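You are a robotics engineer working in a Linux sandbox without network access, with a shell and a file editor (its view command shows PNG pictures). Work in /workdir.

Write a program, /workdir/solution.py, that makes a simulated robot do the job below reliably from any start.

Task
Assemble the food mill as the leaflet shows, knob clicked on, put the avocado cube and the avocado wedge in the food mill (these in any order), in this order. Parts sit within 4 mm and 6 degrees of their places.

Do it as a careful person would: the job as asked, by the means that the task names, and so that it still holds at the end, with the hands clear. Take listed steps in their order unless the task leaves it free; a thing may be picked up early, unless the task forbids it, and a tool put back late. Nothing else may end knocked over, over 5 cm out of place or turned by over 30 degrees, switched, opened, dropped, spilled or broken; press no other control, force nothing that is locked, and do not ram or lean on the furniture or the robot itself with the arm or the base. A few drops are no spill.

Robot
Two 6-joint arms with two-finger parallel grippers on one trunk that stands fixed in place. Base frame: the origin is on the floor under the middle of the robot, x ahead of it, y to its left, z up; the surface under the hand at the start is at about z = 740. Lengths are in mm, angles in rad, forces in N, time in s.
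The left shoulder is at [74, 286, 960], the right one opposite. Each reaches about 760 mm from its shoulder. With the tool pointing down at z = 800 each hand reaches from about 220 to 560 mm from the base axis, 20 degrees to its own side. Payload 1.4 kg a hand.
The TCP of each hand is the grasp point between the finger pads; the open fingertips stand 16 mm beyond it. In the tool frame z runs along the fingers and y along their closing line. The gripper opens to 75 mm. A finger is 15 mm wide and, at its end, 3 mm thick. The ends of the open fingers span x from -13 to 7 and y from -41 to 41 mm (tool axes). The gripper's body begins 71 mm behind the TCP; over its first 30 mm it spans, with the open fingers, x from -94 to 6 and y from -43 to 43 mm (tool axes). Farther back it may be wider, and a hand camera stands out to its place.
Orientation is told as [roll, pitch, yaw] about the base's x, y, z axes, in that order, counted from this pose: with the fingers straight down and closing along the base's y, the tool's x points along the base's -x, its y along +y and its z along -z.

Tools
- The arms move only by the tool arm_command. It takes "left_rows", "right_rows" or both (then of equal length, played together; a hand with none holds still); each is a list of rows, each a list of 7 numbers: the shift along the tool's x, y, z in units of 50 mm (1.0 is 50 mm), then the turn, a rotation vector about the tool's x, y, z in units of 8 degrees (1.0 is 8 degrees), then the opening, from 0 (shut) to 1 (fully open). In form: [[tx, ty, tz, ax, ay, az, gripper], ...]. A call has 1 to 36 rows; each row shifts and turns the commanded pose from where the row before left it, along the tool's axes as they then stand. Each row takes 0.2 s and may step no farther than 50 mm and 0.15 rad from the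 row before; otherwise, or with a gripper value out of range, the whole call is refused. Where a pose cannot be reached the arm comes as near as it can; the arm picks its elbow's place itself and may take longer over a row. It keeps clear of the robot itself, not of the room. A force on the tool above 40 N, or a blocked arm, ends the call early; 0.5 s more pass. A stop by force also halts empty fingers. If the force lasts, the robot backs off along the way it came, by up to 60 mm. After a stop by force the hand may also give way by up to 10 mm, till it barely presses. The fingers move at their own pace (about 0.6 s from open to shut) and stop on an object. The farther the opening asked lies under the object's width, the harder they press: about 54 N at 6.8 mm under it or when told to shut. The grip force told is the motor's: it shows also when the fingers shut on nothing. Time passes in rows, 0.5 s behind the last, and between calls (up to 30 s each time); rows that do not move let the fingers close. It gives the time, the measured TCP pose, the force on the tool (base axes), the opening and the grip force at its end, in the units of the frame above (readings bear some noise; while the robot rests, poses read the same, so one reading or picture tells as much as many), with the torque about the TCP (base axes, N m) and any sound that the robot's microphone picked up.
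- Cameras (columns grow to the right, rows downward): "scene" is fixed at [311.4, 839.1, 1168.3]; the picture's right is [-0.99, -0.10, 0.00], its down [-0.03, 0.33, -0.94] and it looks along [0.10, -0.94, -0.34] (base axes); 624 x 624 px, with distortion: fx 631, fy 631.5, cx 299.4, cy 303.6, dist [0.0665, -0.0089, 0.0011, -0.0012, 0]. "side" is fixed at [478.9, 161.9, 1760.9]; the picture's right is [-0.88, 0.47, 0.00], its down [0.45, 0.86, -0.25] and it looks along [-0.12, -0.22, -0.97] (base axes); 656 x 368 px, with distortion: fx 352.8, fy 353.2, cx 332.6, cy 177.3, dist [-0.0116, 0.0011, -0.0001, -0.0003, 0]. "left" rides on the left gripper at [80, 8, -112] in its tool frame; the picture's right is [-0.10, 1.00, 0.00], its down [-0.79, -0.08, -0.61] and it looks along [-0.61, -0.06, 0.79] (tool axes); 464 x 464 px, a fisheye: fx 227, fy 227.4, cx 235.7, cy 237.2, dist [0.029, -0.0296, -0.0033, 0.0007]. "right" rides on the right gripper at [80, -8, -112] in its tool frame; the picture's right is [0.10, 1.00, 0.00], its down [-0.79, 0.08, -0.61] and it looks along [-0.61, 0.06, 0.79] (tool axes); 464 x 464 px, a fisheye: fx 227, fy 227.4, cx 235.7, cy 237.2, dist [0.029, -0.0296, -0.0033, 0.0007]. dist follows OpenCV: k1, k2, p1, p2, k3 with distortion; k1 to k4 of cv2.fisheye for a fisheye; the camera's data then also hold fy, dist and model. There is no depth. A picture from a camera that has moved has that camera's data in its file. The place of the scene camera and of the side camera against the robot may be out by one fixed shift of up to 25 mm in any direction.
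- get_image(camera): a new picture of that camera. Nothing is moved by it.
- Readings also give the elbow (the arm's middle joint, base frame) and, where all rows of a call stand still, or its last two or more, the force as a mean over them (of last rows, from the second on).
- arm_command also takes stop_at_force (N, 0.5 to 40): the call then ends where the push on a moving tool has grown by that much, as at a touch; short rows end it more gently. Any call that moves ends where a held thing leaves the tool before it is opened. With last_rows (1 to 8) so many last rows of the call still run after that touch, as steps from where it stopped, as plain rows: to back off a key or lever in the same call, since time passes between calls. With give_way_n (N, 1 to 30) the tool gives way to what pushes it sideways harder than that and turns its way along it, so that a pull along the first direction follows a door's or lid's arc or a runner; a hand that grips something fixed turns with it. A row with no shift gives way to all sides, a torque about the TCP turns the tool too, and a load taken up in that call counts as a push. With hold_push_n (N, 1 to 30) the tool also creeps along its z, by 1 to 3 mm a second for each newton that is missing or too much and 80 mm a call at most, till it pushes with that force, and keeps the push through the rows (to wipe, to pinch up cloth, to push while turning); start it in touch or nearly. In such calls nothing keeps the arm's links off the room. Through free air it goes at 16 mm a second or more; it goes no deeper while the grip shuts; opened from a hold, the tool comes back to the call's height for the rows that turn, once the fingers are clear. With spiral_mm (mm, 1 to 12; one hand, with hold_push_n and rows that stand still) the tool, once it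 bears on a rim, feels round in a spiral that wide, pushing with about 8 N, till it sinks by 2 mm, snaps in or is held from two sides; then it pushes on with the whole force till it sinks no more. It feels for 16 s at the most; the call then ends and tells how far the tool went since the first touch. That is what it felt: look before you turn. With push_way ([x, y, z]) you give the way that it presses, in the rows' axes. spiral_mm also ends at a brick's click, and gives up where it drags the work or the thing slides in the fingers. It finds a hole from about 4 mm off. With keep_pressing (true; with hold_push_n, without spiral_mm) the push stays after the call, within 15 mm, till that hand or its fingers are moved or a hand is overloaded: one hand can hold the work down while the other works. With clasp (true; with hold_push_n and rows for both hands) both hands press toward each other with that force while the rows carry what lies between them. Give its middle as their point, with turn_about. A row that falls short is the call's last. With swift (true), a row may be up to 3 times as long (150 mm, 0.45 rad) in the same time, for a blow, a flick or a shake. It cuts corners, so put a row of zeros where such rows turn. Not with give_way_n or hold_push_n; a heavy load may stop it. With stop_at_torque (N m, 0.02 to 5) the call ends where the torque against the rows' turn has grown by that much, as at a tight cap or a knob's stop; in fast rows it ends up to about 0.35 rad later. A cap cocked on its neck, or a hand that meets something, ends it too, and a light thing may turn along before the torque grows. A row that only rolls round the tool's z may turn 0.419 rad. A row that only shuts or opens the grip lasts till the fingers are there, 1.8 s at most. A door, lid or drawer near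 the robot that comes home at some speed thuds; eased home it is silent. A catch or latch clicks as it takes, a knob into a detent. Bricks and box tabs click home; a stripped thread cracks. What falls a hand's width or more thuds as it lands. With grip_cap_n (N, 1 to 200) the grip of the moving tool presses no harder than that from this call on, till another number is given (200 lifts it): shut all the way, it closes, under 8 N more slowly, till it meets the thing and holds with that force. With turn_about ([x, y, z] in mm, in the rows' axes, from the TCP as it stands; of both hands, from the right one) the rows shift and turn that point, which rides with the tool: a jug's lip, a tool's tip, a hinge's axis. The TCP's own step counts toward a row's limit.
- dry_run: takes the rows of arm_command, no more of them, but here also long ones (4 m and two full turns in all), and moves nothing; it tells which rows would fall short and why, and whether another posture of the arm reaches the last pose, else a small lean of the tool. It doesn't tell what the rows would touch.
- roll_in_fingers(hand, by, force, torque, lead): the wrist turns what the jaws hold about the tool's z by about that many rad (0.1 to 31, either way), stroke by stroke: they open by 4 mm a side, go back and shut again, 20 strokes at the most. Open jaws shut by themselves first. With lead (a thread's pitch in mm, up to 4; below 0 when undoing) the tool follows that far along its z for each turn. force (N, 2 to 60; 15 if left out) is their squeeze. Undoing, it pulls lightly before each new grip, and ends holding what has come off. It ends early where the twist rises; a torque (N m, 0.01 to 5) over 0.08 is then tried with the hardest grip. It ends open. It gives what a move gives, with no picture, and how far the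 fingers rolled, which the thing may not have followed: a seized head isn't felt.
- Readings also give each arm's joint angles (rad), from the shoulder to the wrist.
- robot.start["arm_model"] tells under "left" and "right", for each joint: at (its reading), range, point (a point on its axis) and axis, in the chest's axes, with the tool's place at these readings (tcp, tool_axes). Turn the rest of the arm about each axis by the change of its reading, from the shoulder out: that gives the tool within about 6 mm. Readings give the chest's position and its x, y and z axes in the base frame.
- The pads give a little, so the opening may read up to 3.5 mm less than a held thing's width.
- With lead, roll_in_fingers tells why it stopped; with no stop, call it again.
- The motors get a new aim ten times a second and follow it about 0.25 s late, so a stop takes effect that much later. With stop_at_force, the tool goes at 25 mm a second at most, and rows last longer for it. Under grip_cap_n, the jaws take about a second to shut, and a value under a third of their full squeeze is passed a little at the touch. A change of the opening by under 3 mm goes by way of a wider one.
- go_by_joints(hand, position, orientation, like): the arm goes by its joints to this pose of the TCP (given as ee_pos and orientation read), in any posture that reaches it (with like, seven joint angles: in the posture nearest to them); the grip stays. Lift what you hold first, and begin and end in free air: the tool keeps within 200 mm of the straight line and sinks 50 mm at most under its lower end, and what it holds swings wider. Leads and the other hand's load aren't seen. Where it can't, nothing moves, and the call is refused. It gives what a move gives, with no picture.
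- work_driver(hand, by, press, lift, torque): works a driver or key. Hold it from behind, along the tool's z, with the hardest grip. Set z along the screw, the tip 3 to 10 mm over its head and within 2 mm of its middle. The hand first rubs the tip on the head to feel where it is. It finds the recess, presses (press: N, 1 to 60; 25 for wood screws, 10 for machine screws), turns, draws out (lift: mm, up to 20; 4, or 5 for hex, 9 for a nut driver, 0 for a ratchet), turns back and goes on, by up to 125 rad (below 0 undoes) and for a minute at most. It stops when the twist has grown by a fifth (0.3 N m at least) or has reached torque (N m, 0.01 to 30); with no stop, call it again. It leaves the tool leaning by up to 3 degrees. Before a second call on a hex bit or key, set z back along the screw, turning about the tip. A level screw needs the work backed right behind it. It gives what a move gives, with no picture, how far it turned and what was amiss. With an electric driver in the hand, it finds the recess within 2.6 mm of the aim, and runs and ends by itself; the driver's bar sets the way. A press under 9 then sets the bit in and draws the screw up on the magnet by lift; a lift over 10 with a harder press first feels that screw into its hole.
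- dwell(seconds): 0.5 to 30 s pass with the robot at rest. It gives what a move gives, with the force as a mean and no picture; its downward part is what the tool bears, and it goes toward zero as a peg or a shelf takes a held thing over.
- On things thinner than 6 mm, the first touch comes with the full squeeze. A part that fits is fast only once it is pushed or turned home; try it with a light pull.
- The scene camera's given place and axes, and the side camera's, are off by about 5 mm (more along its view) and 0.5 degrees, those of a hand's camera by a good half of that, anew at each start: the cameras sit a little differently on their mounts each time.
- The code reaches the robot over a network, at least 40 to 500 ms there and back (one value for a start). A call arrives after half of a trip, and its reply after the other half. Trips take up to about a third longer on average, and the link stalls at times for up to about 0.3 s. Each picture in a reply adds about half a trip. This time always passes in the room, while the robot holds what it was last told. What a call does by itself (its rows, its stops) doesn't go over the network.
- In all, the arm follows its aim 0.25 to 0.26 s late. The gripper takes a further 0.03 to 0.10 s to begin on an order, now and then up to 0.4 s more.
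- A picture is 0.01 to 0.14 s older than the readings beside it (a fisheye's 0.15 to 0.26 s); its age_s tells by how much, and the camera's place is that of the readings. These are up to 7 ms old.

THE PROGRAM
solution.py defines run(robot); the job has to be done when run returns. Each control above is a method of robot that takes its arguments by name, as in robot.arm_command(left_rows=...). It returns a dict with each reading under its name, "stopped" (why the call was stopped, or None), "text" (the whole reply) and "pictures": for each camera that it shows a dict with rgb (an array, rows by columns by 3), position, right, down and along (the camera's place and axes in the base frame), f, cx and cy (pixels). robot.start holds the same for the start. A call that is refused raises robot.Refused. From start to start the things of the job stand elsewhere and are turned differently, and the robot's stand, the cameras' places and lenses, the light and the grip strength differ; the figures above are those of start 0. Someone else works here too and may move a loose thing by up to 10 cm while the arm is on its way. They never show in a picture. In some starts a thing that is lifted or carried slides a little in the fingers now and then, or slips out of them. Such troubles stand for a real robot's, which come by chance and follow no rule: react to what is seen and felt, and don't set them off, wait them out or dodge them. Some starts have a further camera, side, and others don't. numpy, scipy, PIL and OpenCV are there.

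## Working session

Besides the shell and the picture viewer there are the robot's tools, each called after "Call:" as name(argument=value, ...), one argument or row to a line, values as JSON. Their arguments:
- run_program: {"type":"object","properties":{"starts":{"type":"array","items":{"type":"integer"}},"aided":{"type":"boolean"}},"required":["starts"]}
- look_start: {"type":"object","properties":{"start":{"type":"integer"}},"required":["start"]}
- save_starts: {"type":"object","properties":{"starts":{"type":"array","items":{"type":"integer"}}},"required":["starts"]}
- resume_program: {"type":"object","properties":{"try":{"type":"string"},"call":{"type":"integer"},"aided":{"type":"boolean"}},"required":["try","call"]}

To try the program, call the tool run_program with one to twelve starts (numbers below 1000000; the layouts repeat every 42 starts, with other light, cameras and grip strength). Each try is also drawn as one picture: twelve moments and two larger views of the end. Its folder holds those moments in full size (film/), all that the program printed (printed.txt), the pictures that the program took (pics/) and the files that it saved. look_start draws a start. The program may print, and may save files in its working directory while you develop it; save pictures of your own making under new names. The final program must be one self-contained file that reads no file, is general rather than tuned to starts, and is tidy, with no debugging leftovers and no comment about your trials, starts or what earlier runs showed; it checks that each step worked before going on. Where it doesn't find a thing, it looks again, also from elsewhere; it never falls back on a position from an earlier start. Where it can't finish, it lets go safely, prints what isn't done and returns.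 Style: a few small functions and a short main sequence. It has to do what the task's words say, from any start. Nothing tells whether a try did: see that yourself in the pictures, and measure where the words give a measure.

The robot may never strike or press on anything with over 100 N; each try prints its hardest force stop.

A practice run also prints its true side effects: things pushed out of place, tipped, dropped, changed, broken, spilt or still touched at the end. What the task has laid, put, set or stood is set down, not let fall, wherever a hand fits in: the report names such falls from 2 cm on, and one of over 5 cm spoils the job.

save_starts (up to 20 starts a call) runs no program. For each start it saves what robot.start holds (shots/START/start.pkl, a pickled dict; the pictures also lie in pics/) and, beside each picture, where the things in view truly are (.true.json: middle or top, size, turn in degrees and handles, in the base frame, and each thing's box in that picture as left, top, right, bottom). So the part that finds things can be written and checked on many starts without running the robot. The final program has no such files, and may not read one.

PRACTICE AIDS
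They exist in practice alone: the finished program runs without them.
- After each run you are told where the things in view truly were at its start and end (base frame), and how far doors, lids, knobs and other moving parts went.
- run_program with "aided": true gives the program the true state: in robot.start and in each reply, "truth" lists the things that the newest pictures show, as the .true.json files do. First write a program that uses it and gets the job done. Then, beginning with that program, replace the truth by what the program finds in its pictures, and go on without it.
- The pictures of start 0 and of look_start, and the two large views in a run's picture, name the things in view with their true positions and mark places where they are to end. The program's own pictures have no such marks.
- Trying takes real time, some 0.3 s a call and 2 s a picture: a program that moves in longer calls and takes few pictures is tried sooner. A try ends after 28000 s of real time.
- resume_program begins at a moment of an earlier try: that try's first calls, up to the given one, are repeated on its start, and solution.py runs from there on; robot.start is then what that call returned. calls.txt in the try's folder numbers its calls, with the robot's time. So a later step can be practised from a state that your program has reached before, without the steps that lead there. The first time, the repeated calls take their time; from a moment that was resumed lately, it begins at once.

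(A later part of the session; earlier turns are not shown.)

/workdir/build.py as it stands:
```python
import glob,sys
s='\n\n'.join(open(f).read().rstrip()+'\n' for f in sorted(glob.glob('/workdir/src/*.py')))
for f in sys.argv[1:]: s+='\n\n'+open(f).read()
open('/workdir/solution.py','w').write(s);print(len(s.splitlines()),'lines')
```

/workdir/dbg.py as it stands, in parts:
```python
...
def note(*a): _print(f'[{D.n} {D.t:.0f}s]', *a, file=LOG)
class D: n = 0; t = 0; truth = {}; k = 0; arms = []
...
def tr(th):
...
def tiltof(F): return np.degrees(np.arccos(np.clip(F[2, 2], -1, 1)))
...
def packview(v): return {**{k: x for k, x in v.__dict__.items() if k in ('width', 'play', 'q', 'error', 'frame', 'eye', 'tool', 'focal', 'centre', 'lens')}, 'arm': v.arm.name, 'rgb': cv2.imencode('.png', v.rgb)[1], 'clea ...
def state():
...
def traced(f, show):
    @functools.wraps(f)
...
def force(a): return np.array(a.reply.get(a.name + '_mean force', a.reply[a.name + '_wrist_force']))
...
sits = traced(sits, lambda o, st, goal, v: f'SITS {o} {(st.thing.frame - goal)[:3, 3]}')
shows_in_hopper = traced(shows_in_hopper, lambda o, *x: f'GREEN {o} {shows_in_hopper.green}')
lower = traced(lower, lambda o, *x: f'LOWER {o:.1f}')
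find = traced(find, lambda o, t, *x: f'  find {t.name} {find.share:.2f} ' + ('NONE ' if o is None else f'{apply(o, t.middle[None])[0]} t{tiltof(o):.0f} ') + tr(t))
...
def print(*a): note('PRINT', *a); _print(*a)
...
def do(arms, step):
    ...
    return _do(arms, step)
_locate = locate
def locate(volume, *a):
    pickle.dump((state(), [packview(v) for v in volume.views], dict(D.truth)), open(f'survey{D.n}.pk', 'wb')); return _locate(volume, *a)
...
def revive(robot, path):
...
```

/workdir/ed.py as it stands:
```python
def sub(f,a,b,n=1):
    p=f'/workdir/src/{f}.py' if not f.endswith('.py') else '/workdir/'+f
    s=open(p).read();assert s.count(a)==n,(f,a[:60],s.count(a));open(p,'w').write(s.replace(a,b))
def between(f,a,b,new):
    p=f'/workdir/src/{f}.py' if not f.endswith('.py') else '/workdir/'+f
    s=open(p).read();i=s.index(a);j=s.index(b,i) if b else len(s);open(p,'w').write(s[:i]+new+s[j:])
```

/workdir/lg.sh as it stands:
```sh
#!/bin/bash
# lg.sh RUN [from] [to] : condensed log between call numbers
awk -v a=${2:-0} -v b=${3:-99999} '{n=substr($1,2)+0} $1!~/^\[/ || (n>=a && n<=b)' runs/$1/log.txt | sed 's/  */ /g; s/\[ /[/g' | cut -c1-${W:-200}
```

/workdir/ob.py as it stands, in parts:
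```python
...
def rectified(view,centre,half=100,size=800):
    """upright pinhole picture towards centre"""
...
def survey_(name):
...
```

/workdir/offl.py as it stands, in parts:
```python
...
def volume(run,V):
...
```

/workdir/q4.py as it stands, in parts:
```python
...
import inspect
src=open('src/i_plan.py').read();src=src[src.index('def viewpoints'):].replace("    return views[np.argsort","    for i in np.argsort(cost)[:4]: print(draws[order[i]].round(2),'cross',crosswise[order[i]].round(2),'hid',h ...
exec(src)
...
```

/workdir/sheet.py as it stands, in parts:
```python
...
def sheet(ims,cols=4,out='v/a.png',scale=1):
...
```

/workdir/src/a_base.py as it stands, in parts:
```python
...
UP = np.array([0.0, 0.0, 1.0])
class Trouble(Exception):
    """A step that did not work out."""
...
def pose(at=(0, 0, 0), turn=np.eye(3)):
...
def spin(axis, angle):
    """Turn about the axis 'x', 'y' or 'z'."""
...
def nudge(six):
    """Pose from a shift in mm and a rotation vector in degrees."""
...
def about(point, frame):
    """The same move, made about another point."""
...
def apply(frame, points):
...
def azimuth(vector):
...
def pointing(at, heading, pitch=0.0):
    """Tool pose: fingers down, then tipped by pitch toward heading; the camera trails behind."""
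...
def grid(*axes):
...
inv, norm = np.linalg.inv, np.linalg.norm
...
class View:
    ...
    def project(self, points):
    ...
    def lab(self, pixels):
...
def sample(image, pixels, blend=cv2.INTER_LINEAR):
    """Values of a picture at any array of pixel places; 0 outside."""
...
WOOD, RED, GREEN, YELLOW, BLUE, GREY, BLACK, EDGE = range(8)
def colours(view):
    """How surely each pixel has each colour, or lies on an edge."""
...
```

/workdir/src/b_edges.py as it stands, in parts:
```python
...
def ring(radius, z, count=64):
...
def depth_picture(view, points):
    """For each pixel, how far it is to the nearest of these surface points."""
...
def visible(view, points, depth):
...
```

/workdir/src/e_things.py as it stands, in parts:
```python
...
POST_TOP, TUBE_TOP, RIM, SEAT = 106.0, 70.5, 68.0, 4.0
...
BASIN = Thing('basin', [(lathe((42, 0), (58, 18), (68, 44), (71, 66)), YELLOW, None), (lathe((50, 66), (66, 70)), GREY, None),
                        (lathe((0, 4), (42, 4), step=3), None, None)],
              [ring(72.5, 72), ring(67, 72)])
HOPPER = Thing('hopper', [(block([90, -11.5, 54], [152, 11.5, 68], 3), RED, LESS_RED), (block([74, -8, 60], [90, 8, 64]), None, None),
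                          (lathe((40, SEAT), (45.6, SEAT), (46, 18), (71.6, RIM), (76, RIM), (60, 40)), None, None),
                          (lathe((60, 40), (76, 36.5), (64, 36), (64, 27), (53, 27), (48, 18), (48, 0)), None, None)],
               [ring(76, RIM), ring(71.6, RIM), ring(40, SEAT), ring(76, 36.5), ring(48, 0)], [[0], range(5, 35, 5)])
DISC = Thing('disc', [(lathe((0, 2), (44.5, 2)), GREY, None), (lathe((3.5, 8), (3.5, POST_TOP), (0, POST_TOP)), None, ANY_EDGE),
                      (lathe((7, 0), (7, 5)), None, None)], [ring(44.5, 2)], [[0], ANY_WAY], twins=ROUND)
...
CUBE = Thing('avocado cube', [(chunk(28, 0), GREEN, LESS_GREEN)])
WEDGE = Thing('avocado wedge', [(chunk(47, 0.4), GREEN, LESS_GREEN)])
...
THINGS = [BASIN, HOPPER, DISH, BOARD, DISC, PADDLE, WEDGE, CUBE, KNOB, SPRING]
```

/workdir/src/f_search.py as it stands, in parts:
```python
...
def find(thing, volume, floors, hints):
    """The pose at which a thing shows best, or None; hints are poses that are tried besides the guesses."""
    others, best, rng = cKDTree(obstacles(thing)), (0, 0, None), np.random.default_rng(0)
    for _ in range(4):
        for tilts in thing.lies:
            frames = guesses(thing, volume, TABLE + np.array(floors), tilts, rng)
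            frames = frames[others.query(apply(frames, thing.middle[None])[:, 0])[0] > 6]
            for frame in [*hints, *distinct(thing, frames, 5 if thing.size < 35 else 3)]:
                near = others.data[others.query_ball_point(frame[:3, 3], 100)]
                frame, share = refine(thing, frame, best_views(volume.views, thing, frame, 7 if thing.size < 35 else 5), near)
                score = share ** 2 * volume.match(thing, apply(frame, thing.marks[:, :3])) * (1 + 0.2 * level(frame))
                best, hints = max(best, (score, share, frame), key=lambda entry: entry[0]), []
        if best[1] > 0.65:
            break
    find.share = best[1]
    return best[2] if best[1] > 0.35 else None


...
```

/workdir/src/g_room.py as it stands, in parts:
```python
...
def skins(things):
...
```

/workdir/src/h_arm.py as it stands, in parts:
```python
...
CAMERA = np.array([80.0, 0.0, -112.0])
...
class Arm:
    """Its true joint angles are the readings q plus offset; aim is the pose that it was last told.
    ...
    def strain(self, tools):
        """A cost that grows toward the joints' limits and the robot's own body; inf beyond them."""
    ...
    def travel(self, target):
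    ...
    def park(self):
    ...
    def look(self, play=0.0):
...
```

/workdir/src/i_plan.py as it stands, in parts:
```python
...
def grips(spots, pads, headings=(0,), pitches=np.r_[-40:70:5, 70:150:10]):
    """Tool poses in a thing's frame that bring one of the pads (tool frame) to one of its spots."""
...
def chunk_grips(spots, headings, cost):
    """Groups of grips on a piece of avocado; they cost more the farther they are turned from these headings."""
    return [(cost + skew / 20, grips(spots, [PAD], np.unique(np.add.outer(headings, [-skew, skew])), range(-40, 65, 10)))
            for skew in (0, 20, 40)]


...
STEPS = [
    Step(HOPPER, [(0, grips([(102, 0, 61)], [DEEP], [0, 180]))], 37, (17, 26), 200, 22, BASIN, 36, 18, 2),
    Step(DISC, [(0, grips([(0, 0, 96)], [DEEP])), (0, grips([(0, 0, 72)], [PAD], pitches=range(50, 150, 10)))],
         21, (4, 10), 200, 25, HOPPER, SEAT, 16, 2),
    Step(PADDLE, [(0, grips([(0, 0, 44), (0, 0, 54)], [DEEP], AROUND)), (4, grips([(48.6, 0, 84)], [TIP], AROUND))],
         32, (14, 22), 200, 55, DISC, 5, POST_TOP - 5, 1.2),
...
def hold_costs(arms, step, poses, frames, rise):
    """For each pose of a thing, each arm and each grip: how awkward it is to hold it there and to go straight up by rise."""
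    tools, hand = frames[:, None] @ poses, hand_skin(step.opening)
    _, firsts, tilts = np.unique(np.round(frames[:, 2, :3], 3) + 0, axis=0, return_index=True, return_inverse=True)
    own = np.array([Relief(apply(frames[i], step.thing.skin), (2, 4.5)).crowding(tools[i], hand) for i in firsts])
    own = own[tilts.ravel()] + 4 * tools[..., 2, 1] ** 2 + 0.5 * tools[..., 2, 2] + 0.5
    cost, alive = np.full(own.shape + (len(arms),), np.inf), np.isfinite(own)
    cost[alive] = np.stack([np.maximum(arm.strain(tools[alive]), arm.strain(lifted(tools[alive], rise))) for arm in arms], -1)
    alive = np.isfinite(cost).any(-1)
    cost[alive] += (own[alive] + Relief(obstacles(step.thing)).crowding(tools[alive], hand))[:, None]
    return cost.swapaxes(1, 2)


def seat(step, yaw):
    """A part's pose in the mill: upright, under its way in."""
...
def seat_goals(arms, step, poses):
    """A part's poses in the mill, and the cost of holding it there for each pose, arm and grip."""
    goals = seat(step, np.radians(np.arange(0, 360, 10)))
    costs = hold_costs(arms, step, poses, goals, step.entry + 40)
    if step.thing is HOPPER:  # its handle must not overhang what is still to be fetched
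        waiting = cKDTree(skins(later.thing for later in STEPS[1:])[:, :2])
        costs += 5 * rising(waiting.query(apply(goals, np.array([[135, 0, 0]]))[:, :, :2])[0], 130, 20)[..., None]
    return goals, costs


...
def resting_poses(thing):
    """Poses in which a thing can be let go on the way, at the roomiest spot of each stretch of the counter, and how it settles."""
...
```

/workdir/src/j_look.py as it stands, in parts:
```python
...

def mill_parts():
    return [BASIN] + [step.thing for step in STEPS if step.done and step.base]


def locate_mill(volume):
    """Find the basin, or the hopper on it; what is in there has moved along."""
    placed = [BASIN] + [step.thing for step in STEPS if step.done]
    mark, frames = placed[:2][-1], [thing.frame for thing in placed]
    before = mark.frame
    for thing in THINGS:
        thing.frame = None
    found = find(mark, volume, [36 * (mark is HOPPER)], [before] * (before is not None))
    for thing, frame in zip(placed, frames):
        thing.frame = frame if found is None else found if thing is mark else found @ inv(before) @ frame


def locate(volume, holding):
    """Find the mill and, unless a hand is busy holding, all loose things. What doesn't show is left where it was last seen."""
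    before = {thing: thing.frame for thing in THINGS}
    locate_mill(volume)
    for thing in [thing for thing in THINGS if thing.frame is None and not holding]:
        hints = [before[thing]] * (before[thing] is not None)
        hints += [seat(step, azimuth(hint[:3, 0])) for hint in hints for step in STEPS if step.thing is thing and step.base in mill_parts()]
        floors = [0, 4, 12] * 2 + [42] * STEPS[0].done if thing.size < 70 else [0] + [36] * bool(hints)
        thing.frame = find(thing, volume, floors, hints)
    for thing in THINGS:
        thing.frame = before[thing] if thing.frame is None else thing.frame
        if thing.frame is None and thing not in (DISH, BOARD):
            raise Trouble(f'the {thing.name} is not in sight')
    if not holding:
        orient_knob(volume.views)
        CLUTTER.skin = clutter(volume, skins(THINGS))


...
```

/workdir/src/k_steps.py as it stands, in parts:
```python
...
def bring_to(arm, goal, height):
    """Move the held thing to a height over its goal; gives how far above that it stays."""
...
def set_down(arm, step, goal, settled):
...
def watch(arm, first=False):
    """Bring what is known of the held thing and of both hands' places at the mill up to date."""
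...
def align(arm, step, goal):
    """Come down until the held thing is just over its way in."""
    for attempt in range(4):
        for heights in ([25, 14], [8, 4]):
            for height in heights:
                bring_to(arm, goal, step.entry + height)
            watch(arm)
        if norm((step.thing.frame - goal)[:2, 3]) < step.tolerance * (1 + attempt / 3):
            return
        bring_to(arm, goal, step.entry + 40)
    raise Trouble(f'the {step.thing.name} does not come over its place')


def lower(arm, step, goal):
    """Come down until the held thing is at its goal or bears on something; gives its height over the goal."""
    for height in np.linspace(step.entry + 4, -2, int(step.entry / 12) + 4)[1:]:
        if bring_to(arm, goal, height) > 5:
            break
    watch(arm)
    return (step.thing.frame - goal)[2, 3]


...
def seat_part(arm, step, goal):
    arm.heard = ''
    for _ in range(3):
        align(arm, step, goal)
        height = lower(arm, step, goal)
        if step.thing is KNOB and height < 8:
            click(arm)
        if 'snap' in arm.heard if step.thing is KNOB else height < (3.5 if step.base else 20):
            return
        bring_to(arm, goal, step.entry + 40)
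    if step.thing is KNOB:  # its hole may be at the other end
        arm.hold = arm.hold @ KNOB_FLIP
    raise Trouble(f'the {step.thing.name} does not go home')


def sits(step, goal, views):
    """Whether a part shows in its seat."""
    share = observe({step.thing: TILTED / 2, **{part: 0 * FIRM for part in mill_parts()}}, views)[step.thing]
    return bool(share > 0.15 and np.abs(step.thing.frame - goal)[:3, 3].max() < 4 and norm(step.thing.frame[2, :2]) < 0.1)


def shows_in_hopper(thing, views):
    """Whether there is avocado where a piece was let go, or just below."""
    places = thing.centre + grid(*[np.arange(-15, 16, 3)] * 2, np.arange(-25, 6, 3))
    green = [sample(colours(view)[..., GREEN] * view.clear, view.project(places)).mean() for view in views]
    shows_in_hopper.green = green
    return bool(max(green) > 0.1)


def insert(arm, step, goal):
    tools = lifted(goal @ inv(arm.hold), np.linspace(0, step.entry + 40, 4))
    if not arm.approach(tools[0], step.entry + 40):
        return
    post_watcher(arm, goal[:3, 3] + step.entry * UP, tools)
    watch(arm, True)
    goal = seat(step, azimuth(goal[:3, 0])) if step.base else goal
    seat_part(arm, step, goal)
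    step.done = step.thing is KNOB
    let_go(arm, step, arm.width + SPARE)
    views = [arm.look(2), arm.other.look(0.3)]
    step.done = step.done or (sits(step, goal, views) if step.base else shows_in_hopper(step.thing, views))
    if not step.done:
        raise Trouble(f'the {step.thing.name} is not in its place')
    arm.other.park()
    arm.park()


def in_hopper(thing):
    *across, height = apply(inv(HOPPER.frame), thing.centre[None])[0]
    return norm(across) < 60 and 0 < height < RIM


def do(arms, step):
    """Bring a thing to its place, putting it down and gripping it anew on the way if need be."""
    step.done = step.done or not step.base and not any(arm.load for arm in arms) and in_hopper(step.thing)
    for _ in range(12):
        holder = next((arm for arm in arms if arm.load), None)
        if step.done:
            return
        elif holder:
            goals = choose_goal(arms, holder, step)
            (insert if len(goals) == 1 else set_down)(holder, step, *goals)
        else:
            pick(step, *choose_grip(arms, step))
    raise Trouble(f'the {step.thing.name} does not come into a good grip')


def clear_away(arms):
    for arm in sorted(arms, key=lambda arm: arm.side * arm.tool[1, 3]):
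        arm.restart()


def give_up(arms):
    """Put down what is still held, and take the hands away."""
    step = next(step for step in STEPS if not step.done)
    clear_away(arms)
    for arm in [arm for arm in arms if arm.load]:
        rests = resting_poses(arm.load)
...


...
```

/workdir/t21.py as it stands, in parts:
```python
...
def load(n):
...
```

View /workdir/v/a.png

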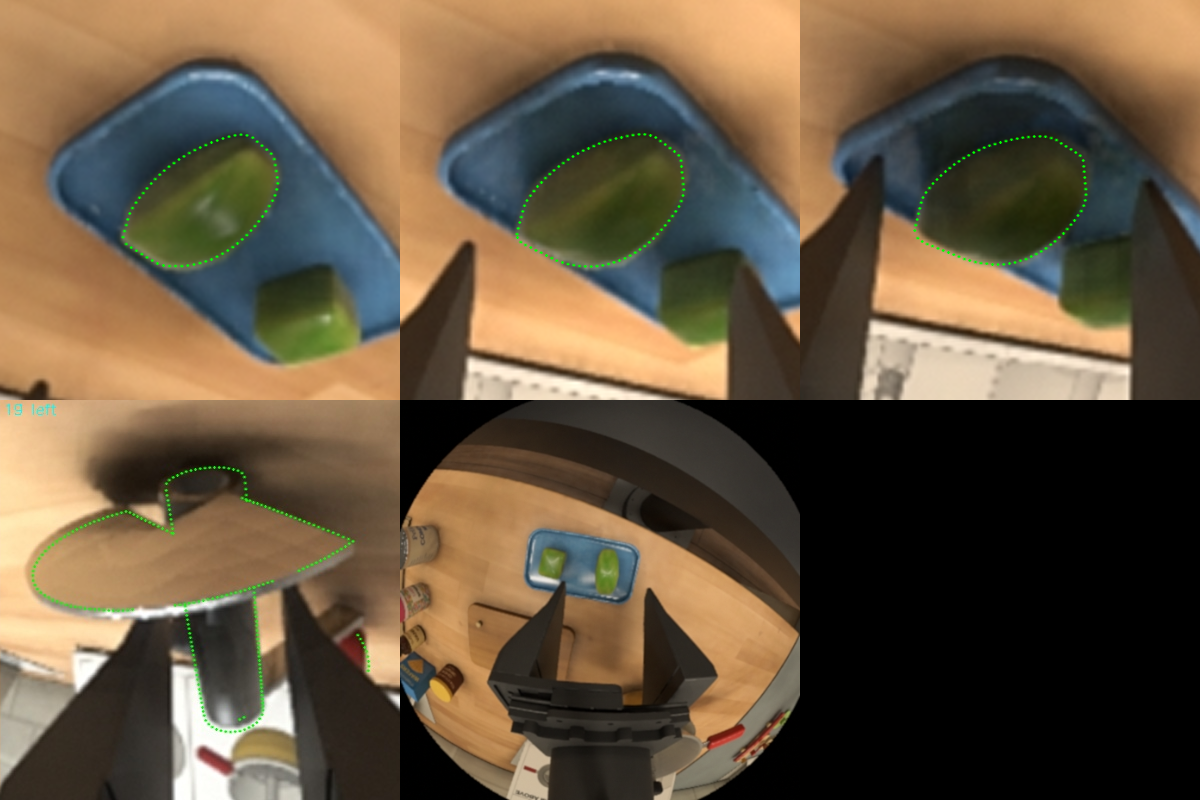

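```bash
cd /workdir; export OMP_NUM_THREADS=1 OPENBLAS_NUM_THREADS=1; ls runs/022_start8/pics/*.png | sed 's/.*\///' | tr '\n' ' ' | tail -c 900; ./lg.sh 022_start8 319 349 | cut -c1-190 | tail -14; python3 - <<'E'
from ob import *
arms,V,T=survey_('runs/022_start8/survey392.pk')
c=DISC.frame[:3,3]+[0,0,30]
V=sorted(V,key=lambda v:norm((v.eye-c)[:2]))[:6]
ims=[lab(rectified(v,c,90,380)[0],(v.eye-c).round()) for v in V]
sheet(ims,3)
E
```

```text
png 263_right.png 267_left.png 268_right.png 276_right.png 279_right.png 282_right.png 303_right.png 306_right.png 309_right.png 319_right.png 320_left.png 323_right.png 324_left.png 327_right.png 328_left.png 333_right.png 334_left.png 340_right.png 341_left.png 348_right.png 351_right.png 355_right.png 364_right.png 365_left.png 369_right.png 370_left.png 373_right.png 374_left.png 383_right.png 384_left.png 388_right.png 389_left.png 400_left.png 402_left.png 404_left.png 406_left.png 408_left.png 410_left.png 413_left.png 415_left.png 419_right.png 421_right.png 423_right.png 425_right.png 427_right.png 430_right.png 432_right.png 434_right.png 440_right.png 450_left.png 452_left.png 454_left.png 456_left.png 458_left.png 461_left.png 463_left.png 465_left.png 469_right.png 471_right.png 473_right.png 475_right.png 477_right.png 479_right.png 482_right.png 484_right.png 490_left.png [335 594s] shift [0.3 -0. 1.6] z887.6 lag[-0.1 -0.2 2.4] F[-0.8 0.4 1.2] w23.4
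[336 595s] shift [-0.2 1.2 -0.7] z876.1 lag[-0.4 0.9 1.8] F[0.4 0.6 1.2] w23.4
[337 597s] shift [0.1 0.5 0.5] z868.1 lag[-0.3 1.4 2.4] F[-0.1 1. 0.9] w23.4
[338 598s] shift [-0.9 -0.8 -0.7] z857.6 lag[-1.2 0.5 1.7] F[-0.5 0.6 0.9] w23.4
[339 599s] shift [0.6 -0.6 -0.9] z848.1 lag[-0.7 -0.1 0.9] F[-0.8 0. 1. ] w23.4
[340 601s] shift [1. 0.1 1. ] z840.8 lag[0.3 -0.1 2.1] F[-0.2 0.3 0.6] w23.4
[341 602s] shift [-0.5 -0.2 0.1] z830.7 lag[-0.2 -0.3 2.3] F[-1.4 -1. 1.1] w23.4
[343 602s] o53 avocado wedge moved [0.4 -1.8 1. ] drift [0.2 -1.7 0.7] [-0.1 -0.1 0.1] tilt60.3 rel[-17.9 11.5 30.2] avo0.01(16)/0.12(33) kno0.98(11)/0.71(56) T[407. -15. 818.] y80 t60
[343 602s] LOWER -1.2
[344 605s] fingers 35.2 0.0N
[345 607s] shift [-0.4 -0.2 -5.6] z836.8 lag[-0.8 -0.4 -4.4] F[1.3 0.9 -1.7] w35.2
[346 608s] shift [0.3 -0.7 0.6] z868.0 lag[-0.3 -0.9 -4.2] F[0.5 0.2 -1.5] w35.2
[348 608s] GREEN False [np.float32(0.0), np.float32(0.05502614)]
[348 608s] PRINT Trouble: the avocado wedge is not in its place.
```

View /workdir/v/a.png

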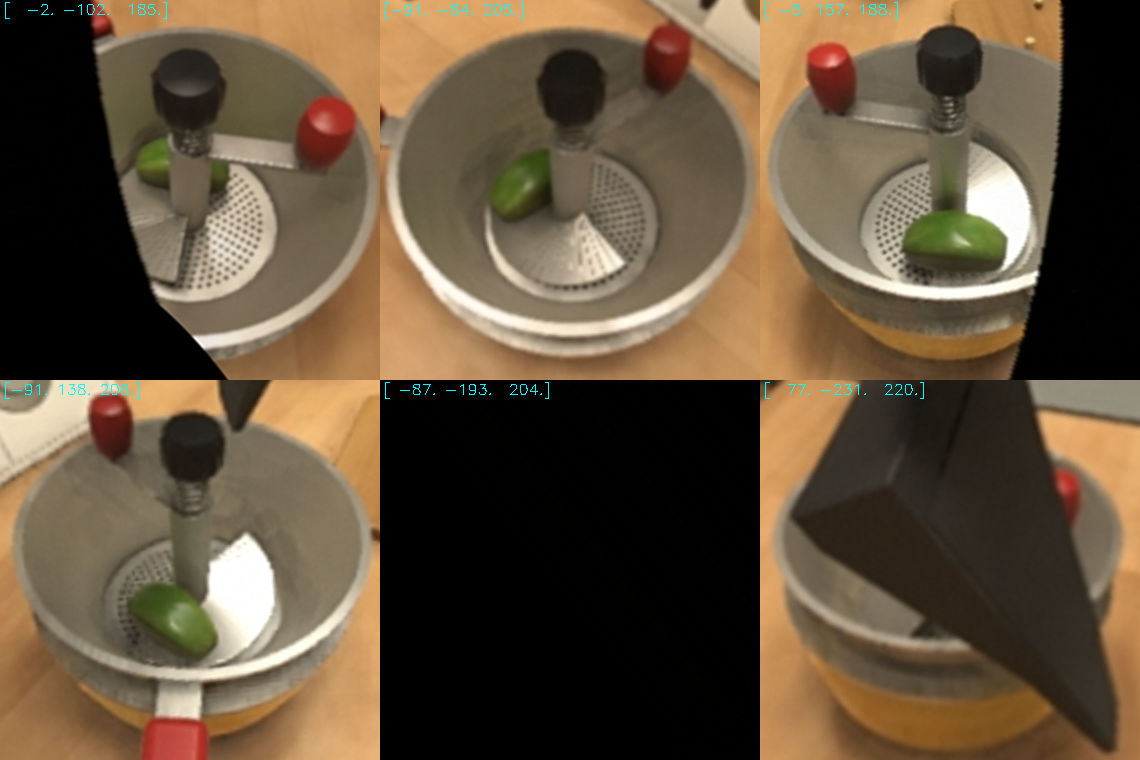

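```bash
cd /workdir; export OMP_NUM_THREADS=1 OPENBLAS_NUM_THREADS=1; cat > e2.py <<'E'
from ed import *
sub('i_plan','''    own = own[tilts.ravel()] + 4''','''    own = np.minimum(own, 15) if any(arm.load for arm in arms) and len(poses) <= len(step.thing.twins) else own
    own = own[tilts.ravel()] + 4''')
sub('i_plan','''    return [(cost + skew / 20, grips(''','''    return [(cost + skew ** 2 / 300, grips(''')
sub('i_plan','for skew in (0, 20, 40)]','for skew in (0, 15, 30)]')
open('src/i_plan.py','a').write('''

def overhead(arm, spot):
    """The easiest pose from which an arm looks down on a spot."""
    heading, pitch, height = grid(np.radians(np.arange(0, 360, 15)), [-0.3, -0.1, 0.1], [1080, 1110]).T
    tools = pointing(spot * [1, 1, 0] + np.outer(height, UP), heading, pitch) @ pose(-CAMERA)
    return tools[arm.strain(tools).argmin()]
''')
sub('f_search',"return best[2] if best[1] > 0.35 else None","return best[2] if best[1] > (0.5 if thing in (CUBE, WEDGE) else 0.35) else None")
between('k_steps','def shows_in_hopper','def insert','')
between('k_steps','def in_hopper','def do(','')
sub('k_steps',"    step.done = step.done or not step.base and not any(arm.load for arm in arms) and in_hopper(step.thing)\n","")
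sub('j_look','def locate(volume, holding)','''def shows_in_hopper(thing, views):
    """Whether the views show avocado in the hopper besides any put there before. If so, this piece is taken to lie there."""
    places = DISC.frame[:3, 3] + grid(*[np.arange(-58, 59, 2)] * 2, [20])
    known = cKDTree(skins(step.thing for step in STEPS if step.done and not step.base)[:, :2])
    places = places[(norm(places - DISC.frame[:3, 3], axis=1) < 60) & (known.query(places[:, :2])[0] > 7)]
    seen = np.array([visible(view, places, depth_picture(view, skins(mill_parts()))) for view in views])
    green = np.array([sample(colours(view)[..., GREEN], view.project(places)) for view in views])
    places = places[np.sum(seen * green, 0) > 0.5 * seen.sum(0)]
    if len(places) < 40:
        return False
    across = np.linalg.eigh(np.cov(places[:, :2].T))[1][:, 0]
    thing.frame = pose(places.mean(0) - 12 * UP) @ spin('z', azimuth(across))
    return True


def locate(volume, holding)''')
between('j_look','''        floors = [0, 4, 12]''','''    for thing in THINGS:
        thing.frame = before''','''        floors = [0, 4, 12] * 2 + [42] * (STEPS[0].done and thing not in (CUBE, WEDGE))
        thing.frame = find(thing, volume, floors if thing.size < 70 else [0] + [36] * bool(hints), hints)
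    step = next_step()
    if not step.base and step.thing.frame is None and not holding:
        step.done = shows_in_hopper(step.thing, volume.views)
''')
sub('j_look','def mill_parts():','''def next_step():
    return next(step for step in STEPS if not step.done)


def mill_parts():''')
sub('k_steps','''    views = [arm.look(2), arm.other.look(0.3)]
    step.done = step.done or (sits(step, goal, views) if step.base else shows_in_hopper(step.thing, views))
    if not step.done:
        raise Trouble(f'the {step.thing.name} is not in its place')
    arm.other.park()
''','''    if step.base and not step.done:
        step.done = sits(step, goal, [arm.look(2), arm.other.look(0.3)])
    arm.other.park()
    if not step.base:
        arm.travel(overhead(arm, step.thing.centre))
        step.done = shows_in_hopper(step.thing, [arm.look()])
    if not step.done:
        raise Trouble(f'the {step.thing.name} is not in its place')
''')
sub('k_steps','''def lower(arm, step, goal):''','''def feel_around(arm, goal):
    """Rub the held thing round in growing circles until it drops into its seat."""
    middle = arm.aim
    for radius in (2, 3, 4, 5, 6):
        if (arm.load.frame - goal)[2, 3] > 4:
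            arm.send(pose(ring(radius, 0, 14)) @ middle)
    bring_to(arm, goal, -2)


def lower(arm, step, goal):''')
sub('k_steps','''            break
    watch(arm)
''','''            break
    if step.thing is HOPPER:
        feel_around(arm, goal)
    watch(arm)
''')
between('k_steps','    step = next(step for step in STEPS if not step.done)','def run','''    clear_away(arms)
    for arm in arms * 4:
        if arm.load:
            rests = resting_poses(arm.load)
            set_down(arm, next_step(), *rests[hold_costs([arm], next_step(), inv(arm.hold)[None], rests[:, 0], 60).argmin()])


''')
sub('dbg.py',"f'GREEN {o} {shows_in_hopper.green}')","f'GREEN {o} {x[0].frame is not None and x[0].centre} {tr(x[0])}')")
sub('dbg.py',"_locate = locate\n","""_sih = shows_in_hopper
def shows_in_hopper(thing, views):
    pickle.dump((state(), [packview(v) for v in views], dict(D.truth)), open(f'green{D.n}.pk', 'wb')); return _sih(thing, views)
_send = Arm.send
def send(a, aims, **k):
    _send(a, aims, **k)
    if len(aims) == 15 and a.load is HOPPER: note(f'   circle {a.load.frame[:3, 3] - BASIN.frame[:3, 3]} F{force(a)}')
Arm.send = send
_locate = locate
""")
E
python3 e2.py; cat > r1.py <<'E'
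PLANS = {}
def resumed(robot):
    run, n, first, last = PLANS[min(PLANS, key=lambda k: norm(np.subtract(k, [t['centre'] for t in robot.start['truth'] if 'basin' in t['name']][0][:2])))] if len(PLANS) > 1 else list(PLANS.values())[0]
    arms = revive(robot, f'{run}/state{n}.pk')
    for step in STEPS[first:last]:
        do(arms, step)
E
cat > res.sh <<'E'
#!/bin/bash
# res.sh RUN N first last
cat > r1.py <<F
def resumed(robot):
    arms = revive(robot, '$1/state$2.pk')
    for step in STEPS[$3:$4]:
        do(arms, step)
F
python3 build.py dbg.py r1.py
E
chmod +x res.sh; ./res.sh 022_start5 44 0 1; python3 - <<'E'
from ob import *
for n in (392,439):
    arms,V,T=survey_(f'runs/022_start8/survey{n}.pk');print(shows_in_hopper(WEDGE,V),WEDGE.centre,azimuth(WEDGE.frame[:3,1])*57.3,DISC.centre,T[WEDGE]['centre'],T[DISC]['centre'])
    STEPS[5].done=True;print(shows_in_hopper(CUBE,V))
E
```

```text
1698 lines
True [436.55  -7.03 802.56] -15.651623399555968 [440.6  -28.81 835.91] [433.0, -5.0, 801.0] [436.0, -28.0, 833.0]
False
True [436.62  -8.02 801.79] -13.433726669665651 [440.07 -30.34 835.13] [433.0, -5.0, 801.0] [436.0, -28.0, 833.0]
False
```

Call:
resume_program(
  try="022_start5",
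  call=44,
  aided=true,
)

```text
start 5: the program ran to its end; ended at 195 s after 44 calls; force stops 0; side effects: none; picture: runs/023_start5/film.png
truly, at the start (base frame, mm): yellow pudding basin middle [378.0, 117.0, 776.0], turned -103.0 degrees; mill hopper middle [390.0, 335.0, 774.0], turned -91.0 degrees; sieve disc middle [544.0, -16.0, 793.0], turned -89.0 degrees; crank paddle middle [415.0, -53.0, 800.0], turned 5.0 degrees; coil spring middle [533.0, 114.0, 750.0], turned 29.0 degrees; lock knob middle [279.0, -192.0, 752.0], turned -165.0 degrees; avocado cube middle [240.0, -136.0, 756.0], turned -10.0 degrees; food mill top [390.0, 373.0, 765.0], turned 179.0 degrees; avocado wedge middle [298.0, -140.0, 756.0], turned 2.0 degrees; blue tasting dish middle [269.0, -138.0, 744.0], turned -4.0 degrees; oak peg board middle [407.0, -82.0, 757.0], turned -85.0 degrees; condensed milk tin middle [297.0, -275.0, 773.0], turned -90.0 degrees; sprinkles jar middle [382.0, -275.0, 777.0], turned -90.0 degrees; chocolate tub middle [507.0, -197.0, 767.0], turned -90.0 degrees; vanilla bottle middle [460.0, -283.0, 781.0], turned -90.0 degrees; wafer box middle [540.0, -283.0, 780.0], turned -90.0 degrees
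truly, at the end (base frame, mm): yellow pudding basin middle [378.0, 117.0, 776.0], turned -103.0 degrees; mill hopper middle [391.0, 153.0, 810.0], turned 71.0 degrees; sieve disc middle [544.0, -16.0, 793.0], turned -89.0 degrees; crank paddle middle [415.0, -53.0, 800.0], turned 5.0 degrees; coil spring middle [533.0, 114.0, 750.0], turned 29.0 degrees; lock knob middle [279.0, -192.0, 752.0], turned -165.0 degrees; avocado cube middle [240.0, -136.0, 756.0], turned -10.0 degrees; food mill top [379.0, 117.0, 802.0], turned -19.0 degrees; avocado wedge middle [298.0, -140.0, 756.0], turned 2.0 degrees; brown carton left bottom flap middle [310.0, -415.0, 748.0], turned to 0.0 degrees (shut 90.0, open 0.0); condensed milk tin middle [297.0, -275.0, 773.0], turned -90.0 degrees; brown carton front bottom flap middle [306.0, -440.0, 742.0], turned to 0.0 degrees (shut 90.0, open 0.0); sprinkles jar middle [382.0, -275.0, 777.0], turned -90.0 degrees; brown carton left wall middle [400.0, -415.0, 748.0], turned to 2.0 degrees (shut 90.0, open 0.0); brown carton middle [400.0, -440.0, 742.0], turned -90.0 degrees; vanilla bottle middle [460.0, -283.0, 781.0], turned -90.0 degrees
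truly, parts that move: brown carton left bottom flap turns from 90 (shut) to 0 (open) degrees: 0 at the start, 0 to 0 on the way, 0 at the end; brown carton front bottom flap turns from 90 (shut) to 0 (open) degrees: 0 at the start, 0 to 0 on the way, 0 at the end; brown carton left wall turns from 90 (shut) to 0 (open) degrees: 2 at the start, 2 to 2 on the way, 2 at the end; brown carton left top flap turns from 90 (shut) to 0 (open) degrees: 0 at the start, 0 to 0 on the way, 0 at the end; brown carton front top flap turns from 90 (shut) to 0 (open) degrees: 0 at the start, 0 to 0 on the way, 0 at the end
```

```bash
cd /workdir; ./lg.sh 023_start5 68 200 | cut -c1-200
```

```text
[68 158s] o5 hopper moved [-0.1 0.2 -0.1] drift [-0. 0.1 0.1] [0.1 0. 0.1] tilt0.1 rel[-0.8 -0.4 67.5] hop0.75(865)/0.77(774) bas0.00(0)/0.45(284) T[392. 154. 840.] y71 t1
[69 160s] shift [0.9 0.6 1.3] z867.9 lag[1.3 4.3 -2.9] F[-0.8 -0.2 -1.3] w21.8
[70 162s] shift [0.4 -0. -0.7] z862.0 lag[1.6 4.3 -3.6] F[0.1 0.2 -1. ] w21.8
[72 162s] o6 hopper moved [-1.1 0.7 0.3] drift [-1. 0.6 0.3] [-0. 0. -0.2] tilt0.1 rel[-1. 0. 57.8] hop0.74(866)/0.79(709) bas0.00(0)/0.44(262) T[393. 154. 830.] y71 t1
[73 165s] shift [0.2 1.1 -0. ] z856.6 lag[1.6 4.9 -3.5] F[0.2 -0.5 -1. ] w21.8
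[74 166s] shift [0.1 0.1 0.1] z850.7 lag[1.6 5. -3.4] F[0.2 0.1 -0.9] w21.8
[75 168s] shift [-2.2 -0.4 -1.4] z843.2 lag[-0.7 4.6 -4.7] F[-2.4 0.1 -0.9] w21.8
[76 169s] shift [-0.6 0. 3.6] z842.2 lag[-1.3 4.5 -1. ] F[3.2 0.9 0.8] w21.8
[77 170s] shift [-0.5 -0.1 3.5] z842.1 lag[-1.9 4.4 2.5] F[0.3 0.7 2.5] w21.8
[79 170s] o7 hopper moved [-0.4 0.4 1.1] drift [-0.4 0.4 1.1] [0.4 0. 0.3] tilt0.5 rel[-1.7 -0.5 39.2] hop0.74(869)/0.78(695) bas0.00(0)/0.81(94) T[391. 153. 811.] y71 t1
[79 170s] LOWER 3.2
[80 175s] fingers 33.7 0.0N
[81 177s] shift [2.7 -3.1 -6.1] z849.5 lag[0.2 1.4 -3.4] F[0.3 -0.2 -1.4] w33.7
[82 179s] shift [-0.6 -2.5 0.6] z881.3 lag[-0. -1. -2.9] F[-0.6 0.1 -1.4] w33.7
[84 179s] o8 hopper moved [0.4 -0.3 -0.1] drift [2.1 0.3 -0.5] [0.5 -0. 0.6] tilt0.7 rel[-1.7 -0.3 38.8] hop0.76(1080)/0.79(706) bas0.00(0)/0.74(91) T[391. 153. 810.] y71 t0
[84 179s] SITS True [-1.7 -0.2 2.8]
[86 188s] fingers 75.1 0.1N
[88 194s] fingers 75.1 0.0N
```

```bash
cd /workdir; cat > e3.py <<'E'
from ed import *
sub('i_plan','BASIN, 36, 18, 2)','BASIN, 37.5, 17, 2)')
sub('i_plan','HOPPER, SEAT, 16, 2)','HOPPER, SEAT + 1, 15, 2)')
sub('k_steps','height < (3.5 if step.base else 20)','height < (4 if step.base else 20)')
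sub('k_steps',"[:3, 3].max() < 4 and","[:3, 3].max() < 4.5 and")
E
python3 e3.py; cat > r1.py <<'E'
_sp = seat_part
def seat_part(arm, step, goal):
    for k in range(7):
        g = pose(ring(4, 0, 7)[k]) @ goal
        align(arm, step, g); note('OFFSET', (g - goal)[:3, 3], step.thing.frame[:3, 3] - BASIN.frame[:3, 3], tr(BASIN))
        lower(arm, step, g)
        bring_to(arm, goal, step.entry + 5); bring_to(arm, goal, step.entry + 40)
    _sp(arm, step, goal)
def resumed(robot):
    arms = revive(robot, '022_start5/state44.pk')
    do(arms, STEPS[0])
E
python3 build.py dbg.py r1.py
```

```text
1705 lines
```

Call:
resume_program(
  try="022_start5",
  call=44,
  aided=true,
)

```text
start 5: the program ran to its end; ended at 505 s after 244 calls; force stops 0; side effects: mill hopper is still touched; picture: runs/024_start5/film.png
truly, at the start (base frame, mm): yellow pudding basin middle [378.0, 117.0, 776.0], turned -103.0 degrees; mill hopper middle [390.0, 335.0, 774.0], turned -91.0 degrees; sieve disc middle [544.0, -16.0, 793.0], turned -89.0 degrees; crank paddle middle [415.0, -53.0, 800.0], turned 5.0 degrees; coil spring middle [533.0, 114.0, 750.0], turned 29.0 degrees; lock knob middle [279.0, -192.0, 752.0], turned -165.0 degrees; avocado cube middle [240.0, -136.0, 756.0], turned -10.0 degrees; food mill top [390.0, 373.0, 765.0], turned 179.0 degrees; avocado wedge middle [298.0, -140.0, 756.0], turned 2.0 degrees; blue tasting dish middle [269.0, -138.0, 744.0], turned -4.0 degrees; oak peg board middle [407.0, -82.0, 757.0], turned -85.0 degrees; condensed milk tin middle [297.0, -275.0, 773.0], turned -90.0 degrees; sprinkles jar middle [382.0, -275.0, 777.0], turned -90.0 degrees; chocolate tub middle [507.0, -197.0, 767.0],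 turned -90.0 degrees; vanilla bottle middle [460.0, -283.0, 781.0], turned -90.0 degrees; wafer box middle [540.0, -283.0, 780.0], turned -90.0 degrees
truly, at the end (base frame, mm): yellow pudding basin middle [376.0, 117.0, 776.0], turned -101.0 degrees; mill hopper middle [389.0, 153.0, 811.0], turned 71.0 degrees; sieve disc middle [544.0, -16.0, 793.0], turned -89.0 degrees; crank paddle middle [415.0, -53.0, 800.0], turned 5.0 degrees; coil spring middle [533.0, 114.0, 750.0], turned 29.0 degrees; lock knob middle [279.0, -192.0, 752.0], turned -165.0 degrees; avocado cube middle [240.0, -136.0, 756.0], turned -10.0 degrees; food mill top [376.0, 117.0, 802.0], turned -19.0 degrees; avocado wedge middle [298.0, -140.0, 756.0], turned 2.0 degrees; oak peg board middle [407.0, -82.0, 757.0], turned -85.0 degrees; blue tasting dish middle [269.0, -138.0, 744.0], turned -4.0 degrees; food mill leaflet middle [735.0, 42.0, 873.0], turned -97.0 degrees; chocolate tub middle [507.0, -197.0, 767.0], turned -90.0 degrees; churn bridge middle [505.0, 633.0, 759.0], turned 0.0 degrees; bridge rest middle [505.0, 633.0, 747.0], turned 0.0 degrees
truly, parts that move: brown carton left bottom flap turns from 90 (shut) to 0 (open) degrees: 0 at the start, 0 to 0 on the way, 0 at the end; brown carton front bottom flap turns from 90 (shut) to 0 (open) degrees: 0 at the start, 0 to 0 on the way, 0 at the end; brown carton left wall turns from 90 (shut) to 0 (open) degrees: 2 at the start, 2 to 2 on the way, 2 at the end
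irst else 1), arm.other.look(1.5 if first else 0.3)], first)
    ~~~~~~~~^^^^^^^^^^^^^^^^^^^^^^^^^^^^^^^^^^^^^^^^^^^^^^^^^^^^^^^^^^^^^^^^^^^^^^^^^^^^^^^^^^
  File "solution.py", line 1437, in register
    raise Trouble('the mill is not where it was')
<run_path>.Trouble: the mill is not where it was
```

```bash
cd /workdir; ./lg.sh 024_start5 | grep -E 'OFFSET|circle|LOWER|SITS|PRINT|Error' | cut -c1-150
```

```text
[90 183s] OFFSET [4. 0. 0.] [3.4 -0.5 58.9] T[378. 117. 776.] y-103 t0
[95 193s] circle [3.9 -4.8 45.6] F[-2.9 0.6 2.9]
[96 197s] circle [5.1 -7. 45.9] F[-2.4 0.4 2.3]
[97 201s] circle [5.5 -8.9 46.2] F[-2.7 0.7 2.8]
[98 205s] circle [6. -9.2 46.6] F[-0.4 0.3 1.1]
[99 209s] circle [5.9 -9. 46.3] F[-2.3 0. 2.5]
[102 210s] LOWER 9.0
[112 223s] OFFSET [2.5 3.1 0. ] [1.2 3.7 58.4] T[378. 117. 776.] y-103 t0
[117 234s] circle [3.5 -0.4 45.9] F[-1.3 1.2 5.4]
[118 238s] circle [3.1 -2. 46.6] F[-2.5 -0.5 1.7]
[119 242s] circle [2.6 -3.5 45.9] F[-3.3 0.6 1.5]
[120 246s] circle [3.9 -3.9 45.8] F[-6.2 -0.6 1.7]
[121 249s] circle [3.6 -5.1 46.1] F[-2.2 0.4 0.8]
[124 251s] LOWER 8.9
[134 264s] OFFSET [-0.9 3.9 0. ] [-2.3 2.9 58.4] T[378. 117. 776.] y-103 t0
[139 275s] circle [0.5 0.5 46.7] F[-2.6 1.7 4.9]
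[140 279s] circle [-3.3 -1.8 39.5] F[-3.2 0.1 0.8]
[143 280s] LOWER 2.3
[162 305s] OFFSET [-3.6 1.7 0. ] [-4.1 1.5 58.9] T[378. 118. 776.] y-104 t0
[169 314s] LOWER 0.6
[179 327s] OFFSET [-3.6 -1.7 0. ] [-3.3 -2.5 58.3] T[378. 118. 776.] y-104 t0
[184 338s] circle [-2.4 -5. 41.9] F[-0.7 1.1 0.3]
[185 342s] circle [-1.8 -5.6 41.9] F[-1.4 1.7 0.1]
[186 346s] circle [-0.9 -7.8 42.9] F[-2.8 0.5 -0.2]
[187 350s] circle [-1.1 -7.1 42.7] F[-5. 1.1 2.6]
[188 354s] circle [-2. -7.3 43.3] F[-3.3 1.1 0.7]
[191 355s] LOWER 6.0
[210 379s] OFFSET [-0.9 -3.9 0. ] [-3.2 -4.4 58.5] T[376. 117. 776.] y-101 t0
[215 390s] circle [1. -9.6 44.6] F[-2.2 1.4 2. ]
[216 394s] circle [1.1 -10.6 45. ] F[-3.5 -0.2 2.3]
[217 398s] circle [1.6 -10.8 45.5] F[-6.2 -0.6 1.8]
[218 402s] circle [0.6 -12.2 45.5] F[-4.1 0.4 1.7]
[219 406s] circle [-0.7 -11.3 45.1] F[-3.1 0.3 0.2]
[222 407s] LOWER 6.6
[250 443s] OFFSET [2.5 -3.1 0. ] [0.4 -2.6 57.8] T[376. 117. 776.] y-101 t0
[255 454s] circle [4.5 -8.9 45.9] F[-2.1 1. 2.9]
[256 458s] circle [4.7 -9.6 46.5] F[-2.7 0.4 2.5]
[257 462s] circle [4.9 -10.1 46.6] F[-3.2 0.5 3. ]
[258 465s] circle [4.3 -10.4 47. ] F[-4.8 0.2 3.1]
[259 469s] circle [3.5 -10.8 46.4] F[-1. 0.6 1.8]
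[262 471s] LOWER 9.3
[288 504s] PRINT irst else 1), arm.other.look(1.5 if first else 0.3)], first)
```

```bash
cd /workdir; cat > e4.py <<'E'
from ed import *
between('k_steps','def feel_around','def click','''def hook_in(arm, goal):
    """Dip the hopper's far side into the basin and slide it up to the wall there, which centres it."""
    for out, tilt, height in [(5, 5, 19), (5, 5, 14), (5, 5, 10), (-5, 5, 9), (-4, 2, 6), (-3, 0, 3), (0, 0, -2)]:
        bring_to(arm, goal @ about(27 * UP, nudge([out, 0, 0, 0, -tilt, 0])), height)


def lower(arm, step, goal):
    """Come down until the held thing is at its goal or bears on something; gives its height over the goal."""
    if step.thing is HOPPER:
        hook_in(arm, goal)
    else:
        for height in np.linspace(step.entry + 4, -2, int(step.entry / 12) + 4)[1:]:
            if bring_to(arm, goal, height) > 5:
                break
    watch(arm)
    return (step.thing.frame - goal)[2, 3]


''')
between('dbg.py','_send = Arm.send','_locate = locate','')
E
python3 e4.py; cat >> r1.py <<'E'
bring_to = traced(bring_to, lambda o, a, g, h: f'   hook {h} {apply(a.load.frame, 27 * UP[None])[0] - 27 * UP - BASIN.frame[:3, 3]} t{tiltof(a.load.frame):.1f} F{force(a)}' if h < 15 else '')
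E
python3 build.py dbg.py r1.py
```

```text
1699 lines
```

Call:
resume_program(
  try="022_start5",
  call=44,
  aided=true,
)

```text
start 5: the program ran to its end; ended at 185 s after 43 calls; force stops 0; side effects: mill hopper is still touched; picture: runs/025_start5/film.png
truly, at the start (base frame, mm): yellow pudding basin middle [378.0, 117.0, 776.0], turned -103.0 degrees; mill hopper middle [390.0, 335.0, 774.0], turned -91.0 degrees; sieve disc middle [544.0, -16.0, 793.0], turned -89.0 degrees; crank paddle middle [415.0, -53.0, 800.0], turned 5.0 degrees; coil spring middle [533.0, 114.0, 750.0], turned 29.0 degrees; lock knob middle [279.0, -192.0, 752.0], turned -165.0 degrees; avocado cube middle [240.0, -136.0, 756.0], turned -10.0 degrees; food mill top [390.0, 373.0, 765.0], turned 179.0 degrees; avocado wedge middle [298.0, -140.0, 756.0], turned 2.0 degrees; blue tasting dish middle [269.0, -138.0, 744.0], turned -4.0 degrees; oak peg board middle [407.0, -82.0, 757.0], turned -85.0 degrees; condensed milk tin middle [297.0, -275.0, 773.0], turned -90.0 degrees; sprinkles jar middle [382.0, -275.0, 777.0], turned -90.0 degrees; chocolate tub middle [507.0, -197.0, 767.0], turned -90.0 degrees; vanilla bottle middle [460.0, -283.0, 781.0], turned -90.0 degrees; wafer box middle [540.0, -283.0, 780.0], turned -90.0 degrees
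truly, at the end (base frame, mm): yellow pudding basin middle [382.0, 117.0, 776.0], turned -108.0 degrees; mill hopper middle [394.0, 156.0, 839.0], turned 71.0 degrees; sieve disc middle [544.0, -16.0, 793.0], turned -89.0 degrees; crank paddle middle [415.0, -53.0, 800.0], turned 5.0 degrees; coil spring middle [533.0, 114.0, 750.0], turned 29.0 degrees; lock knob middle [279.0, -192.0, 752.0], turned -165.0 degrees; avocado cube middle [240.0, -136.0, 756.0], turned -10.0 degrees; food mill top [382.0, 120.0, 830.0], turned -19.0 degrees; avocado wedge middle [298.0, -140.0, 756.0], turned 2.0 degrees; oak peg board middle [407.0, -82.0, 757.0], turned -85.0 degrees; blue tasting dish middle [269.0, -138.0, 744.0], turned -4.0 degrees; food mill leaflet middle [735.0, 42.0, 873.0], turned -97.0 degrees; chocolate tub middle [507.0, -197.0, 767.0], turned -90.0 degrees; churn bridge middle [505.0, 633.0, 759.0], turned 0.0 degrees; bridge rest middle [505.0, 633.0, 747.0], turned 0.0 degrees
truly, parts that move: brown carton left bottom flap turns from 90 (shut) to 0 (open) degrees: 0 at the start, 0 to 0 on the way, 0 at the end; brown carton front bottom flap turns from 90 (shut) to 0 (open) degrees: 0 at the start, 0 to 0 on the way, 0 at the end; brown carton left wall turns from 90 (shut) to 0 (open) degrees: 2 at the start, 2 to 2 on the way, 2 at the end
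irst else 1), arm.other.look(1.5 if first else 0.3)], first)
    ~~~~~~~~^^^^^^^^^^^^^^^^^^^^^^^^^^^^^^^^^^^^^^^^^^^^^^^^^^^^^^^^^^^^^^^^^^^^^^^^^^^^^^^^^^
  File "solution.py", line 1437, in register
    raise Trouble('the mill is not where it was')
<run_path>.Trouble: the mill is not where it was
```

```bash
cd /workdir; ./lg.sh 025_start5 | grep -E 'OFFSET|hook (10|9|3|-2)|LOWER|SITS|PRINT|Error' | cut -c1-150
```

```text
[72 162s] OFFSET [4. 0. 0.] [3.6 0.5 59. ] T[378. 117. 776.] y-103 t0
[75 168s] hook 10 [6.6 4.8 50.1] t5.4 F[-0.7 0.2 -1.8]
[76 170s] hook 9 [4.1 -1.8 48.4] t4.6 F[1.1 2.9 -0.5]
[78 173s] hook 3 [1.4 -7. 43.9] t1.3 F[-2.8 1.9 0.9]
[79 175s] hook -2 [1.5 -6.9 43.2] t1.6 F[-3.4 1.2 2.1]
[81 175s] LOWER 7.1
 align(arm, step, g); note('OFFSET', (g - goal)[:3, 3], step.thing.frame[:3, 3] - BASIN.frame[:3, 3], tr(BASIN))
[87 184s] PRINT irst else 1), arm.other.look(1.5 if first else 0.3)], first)
```

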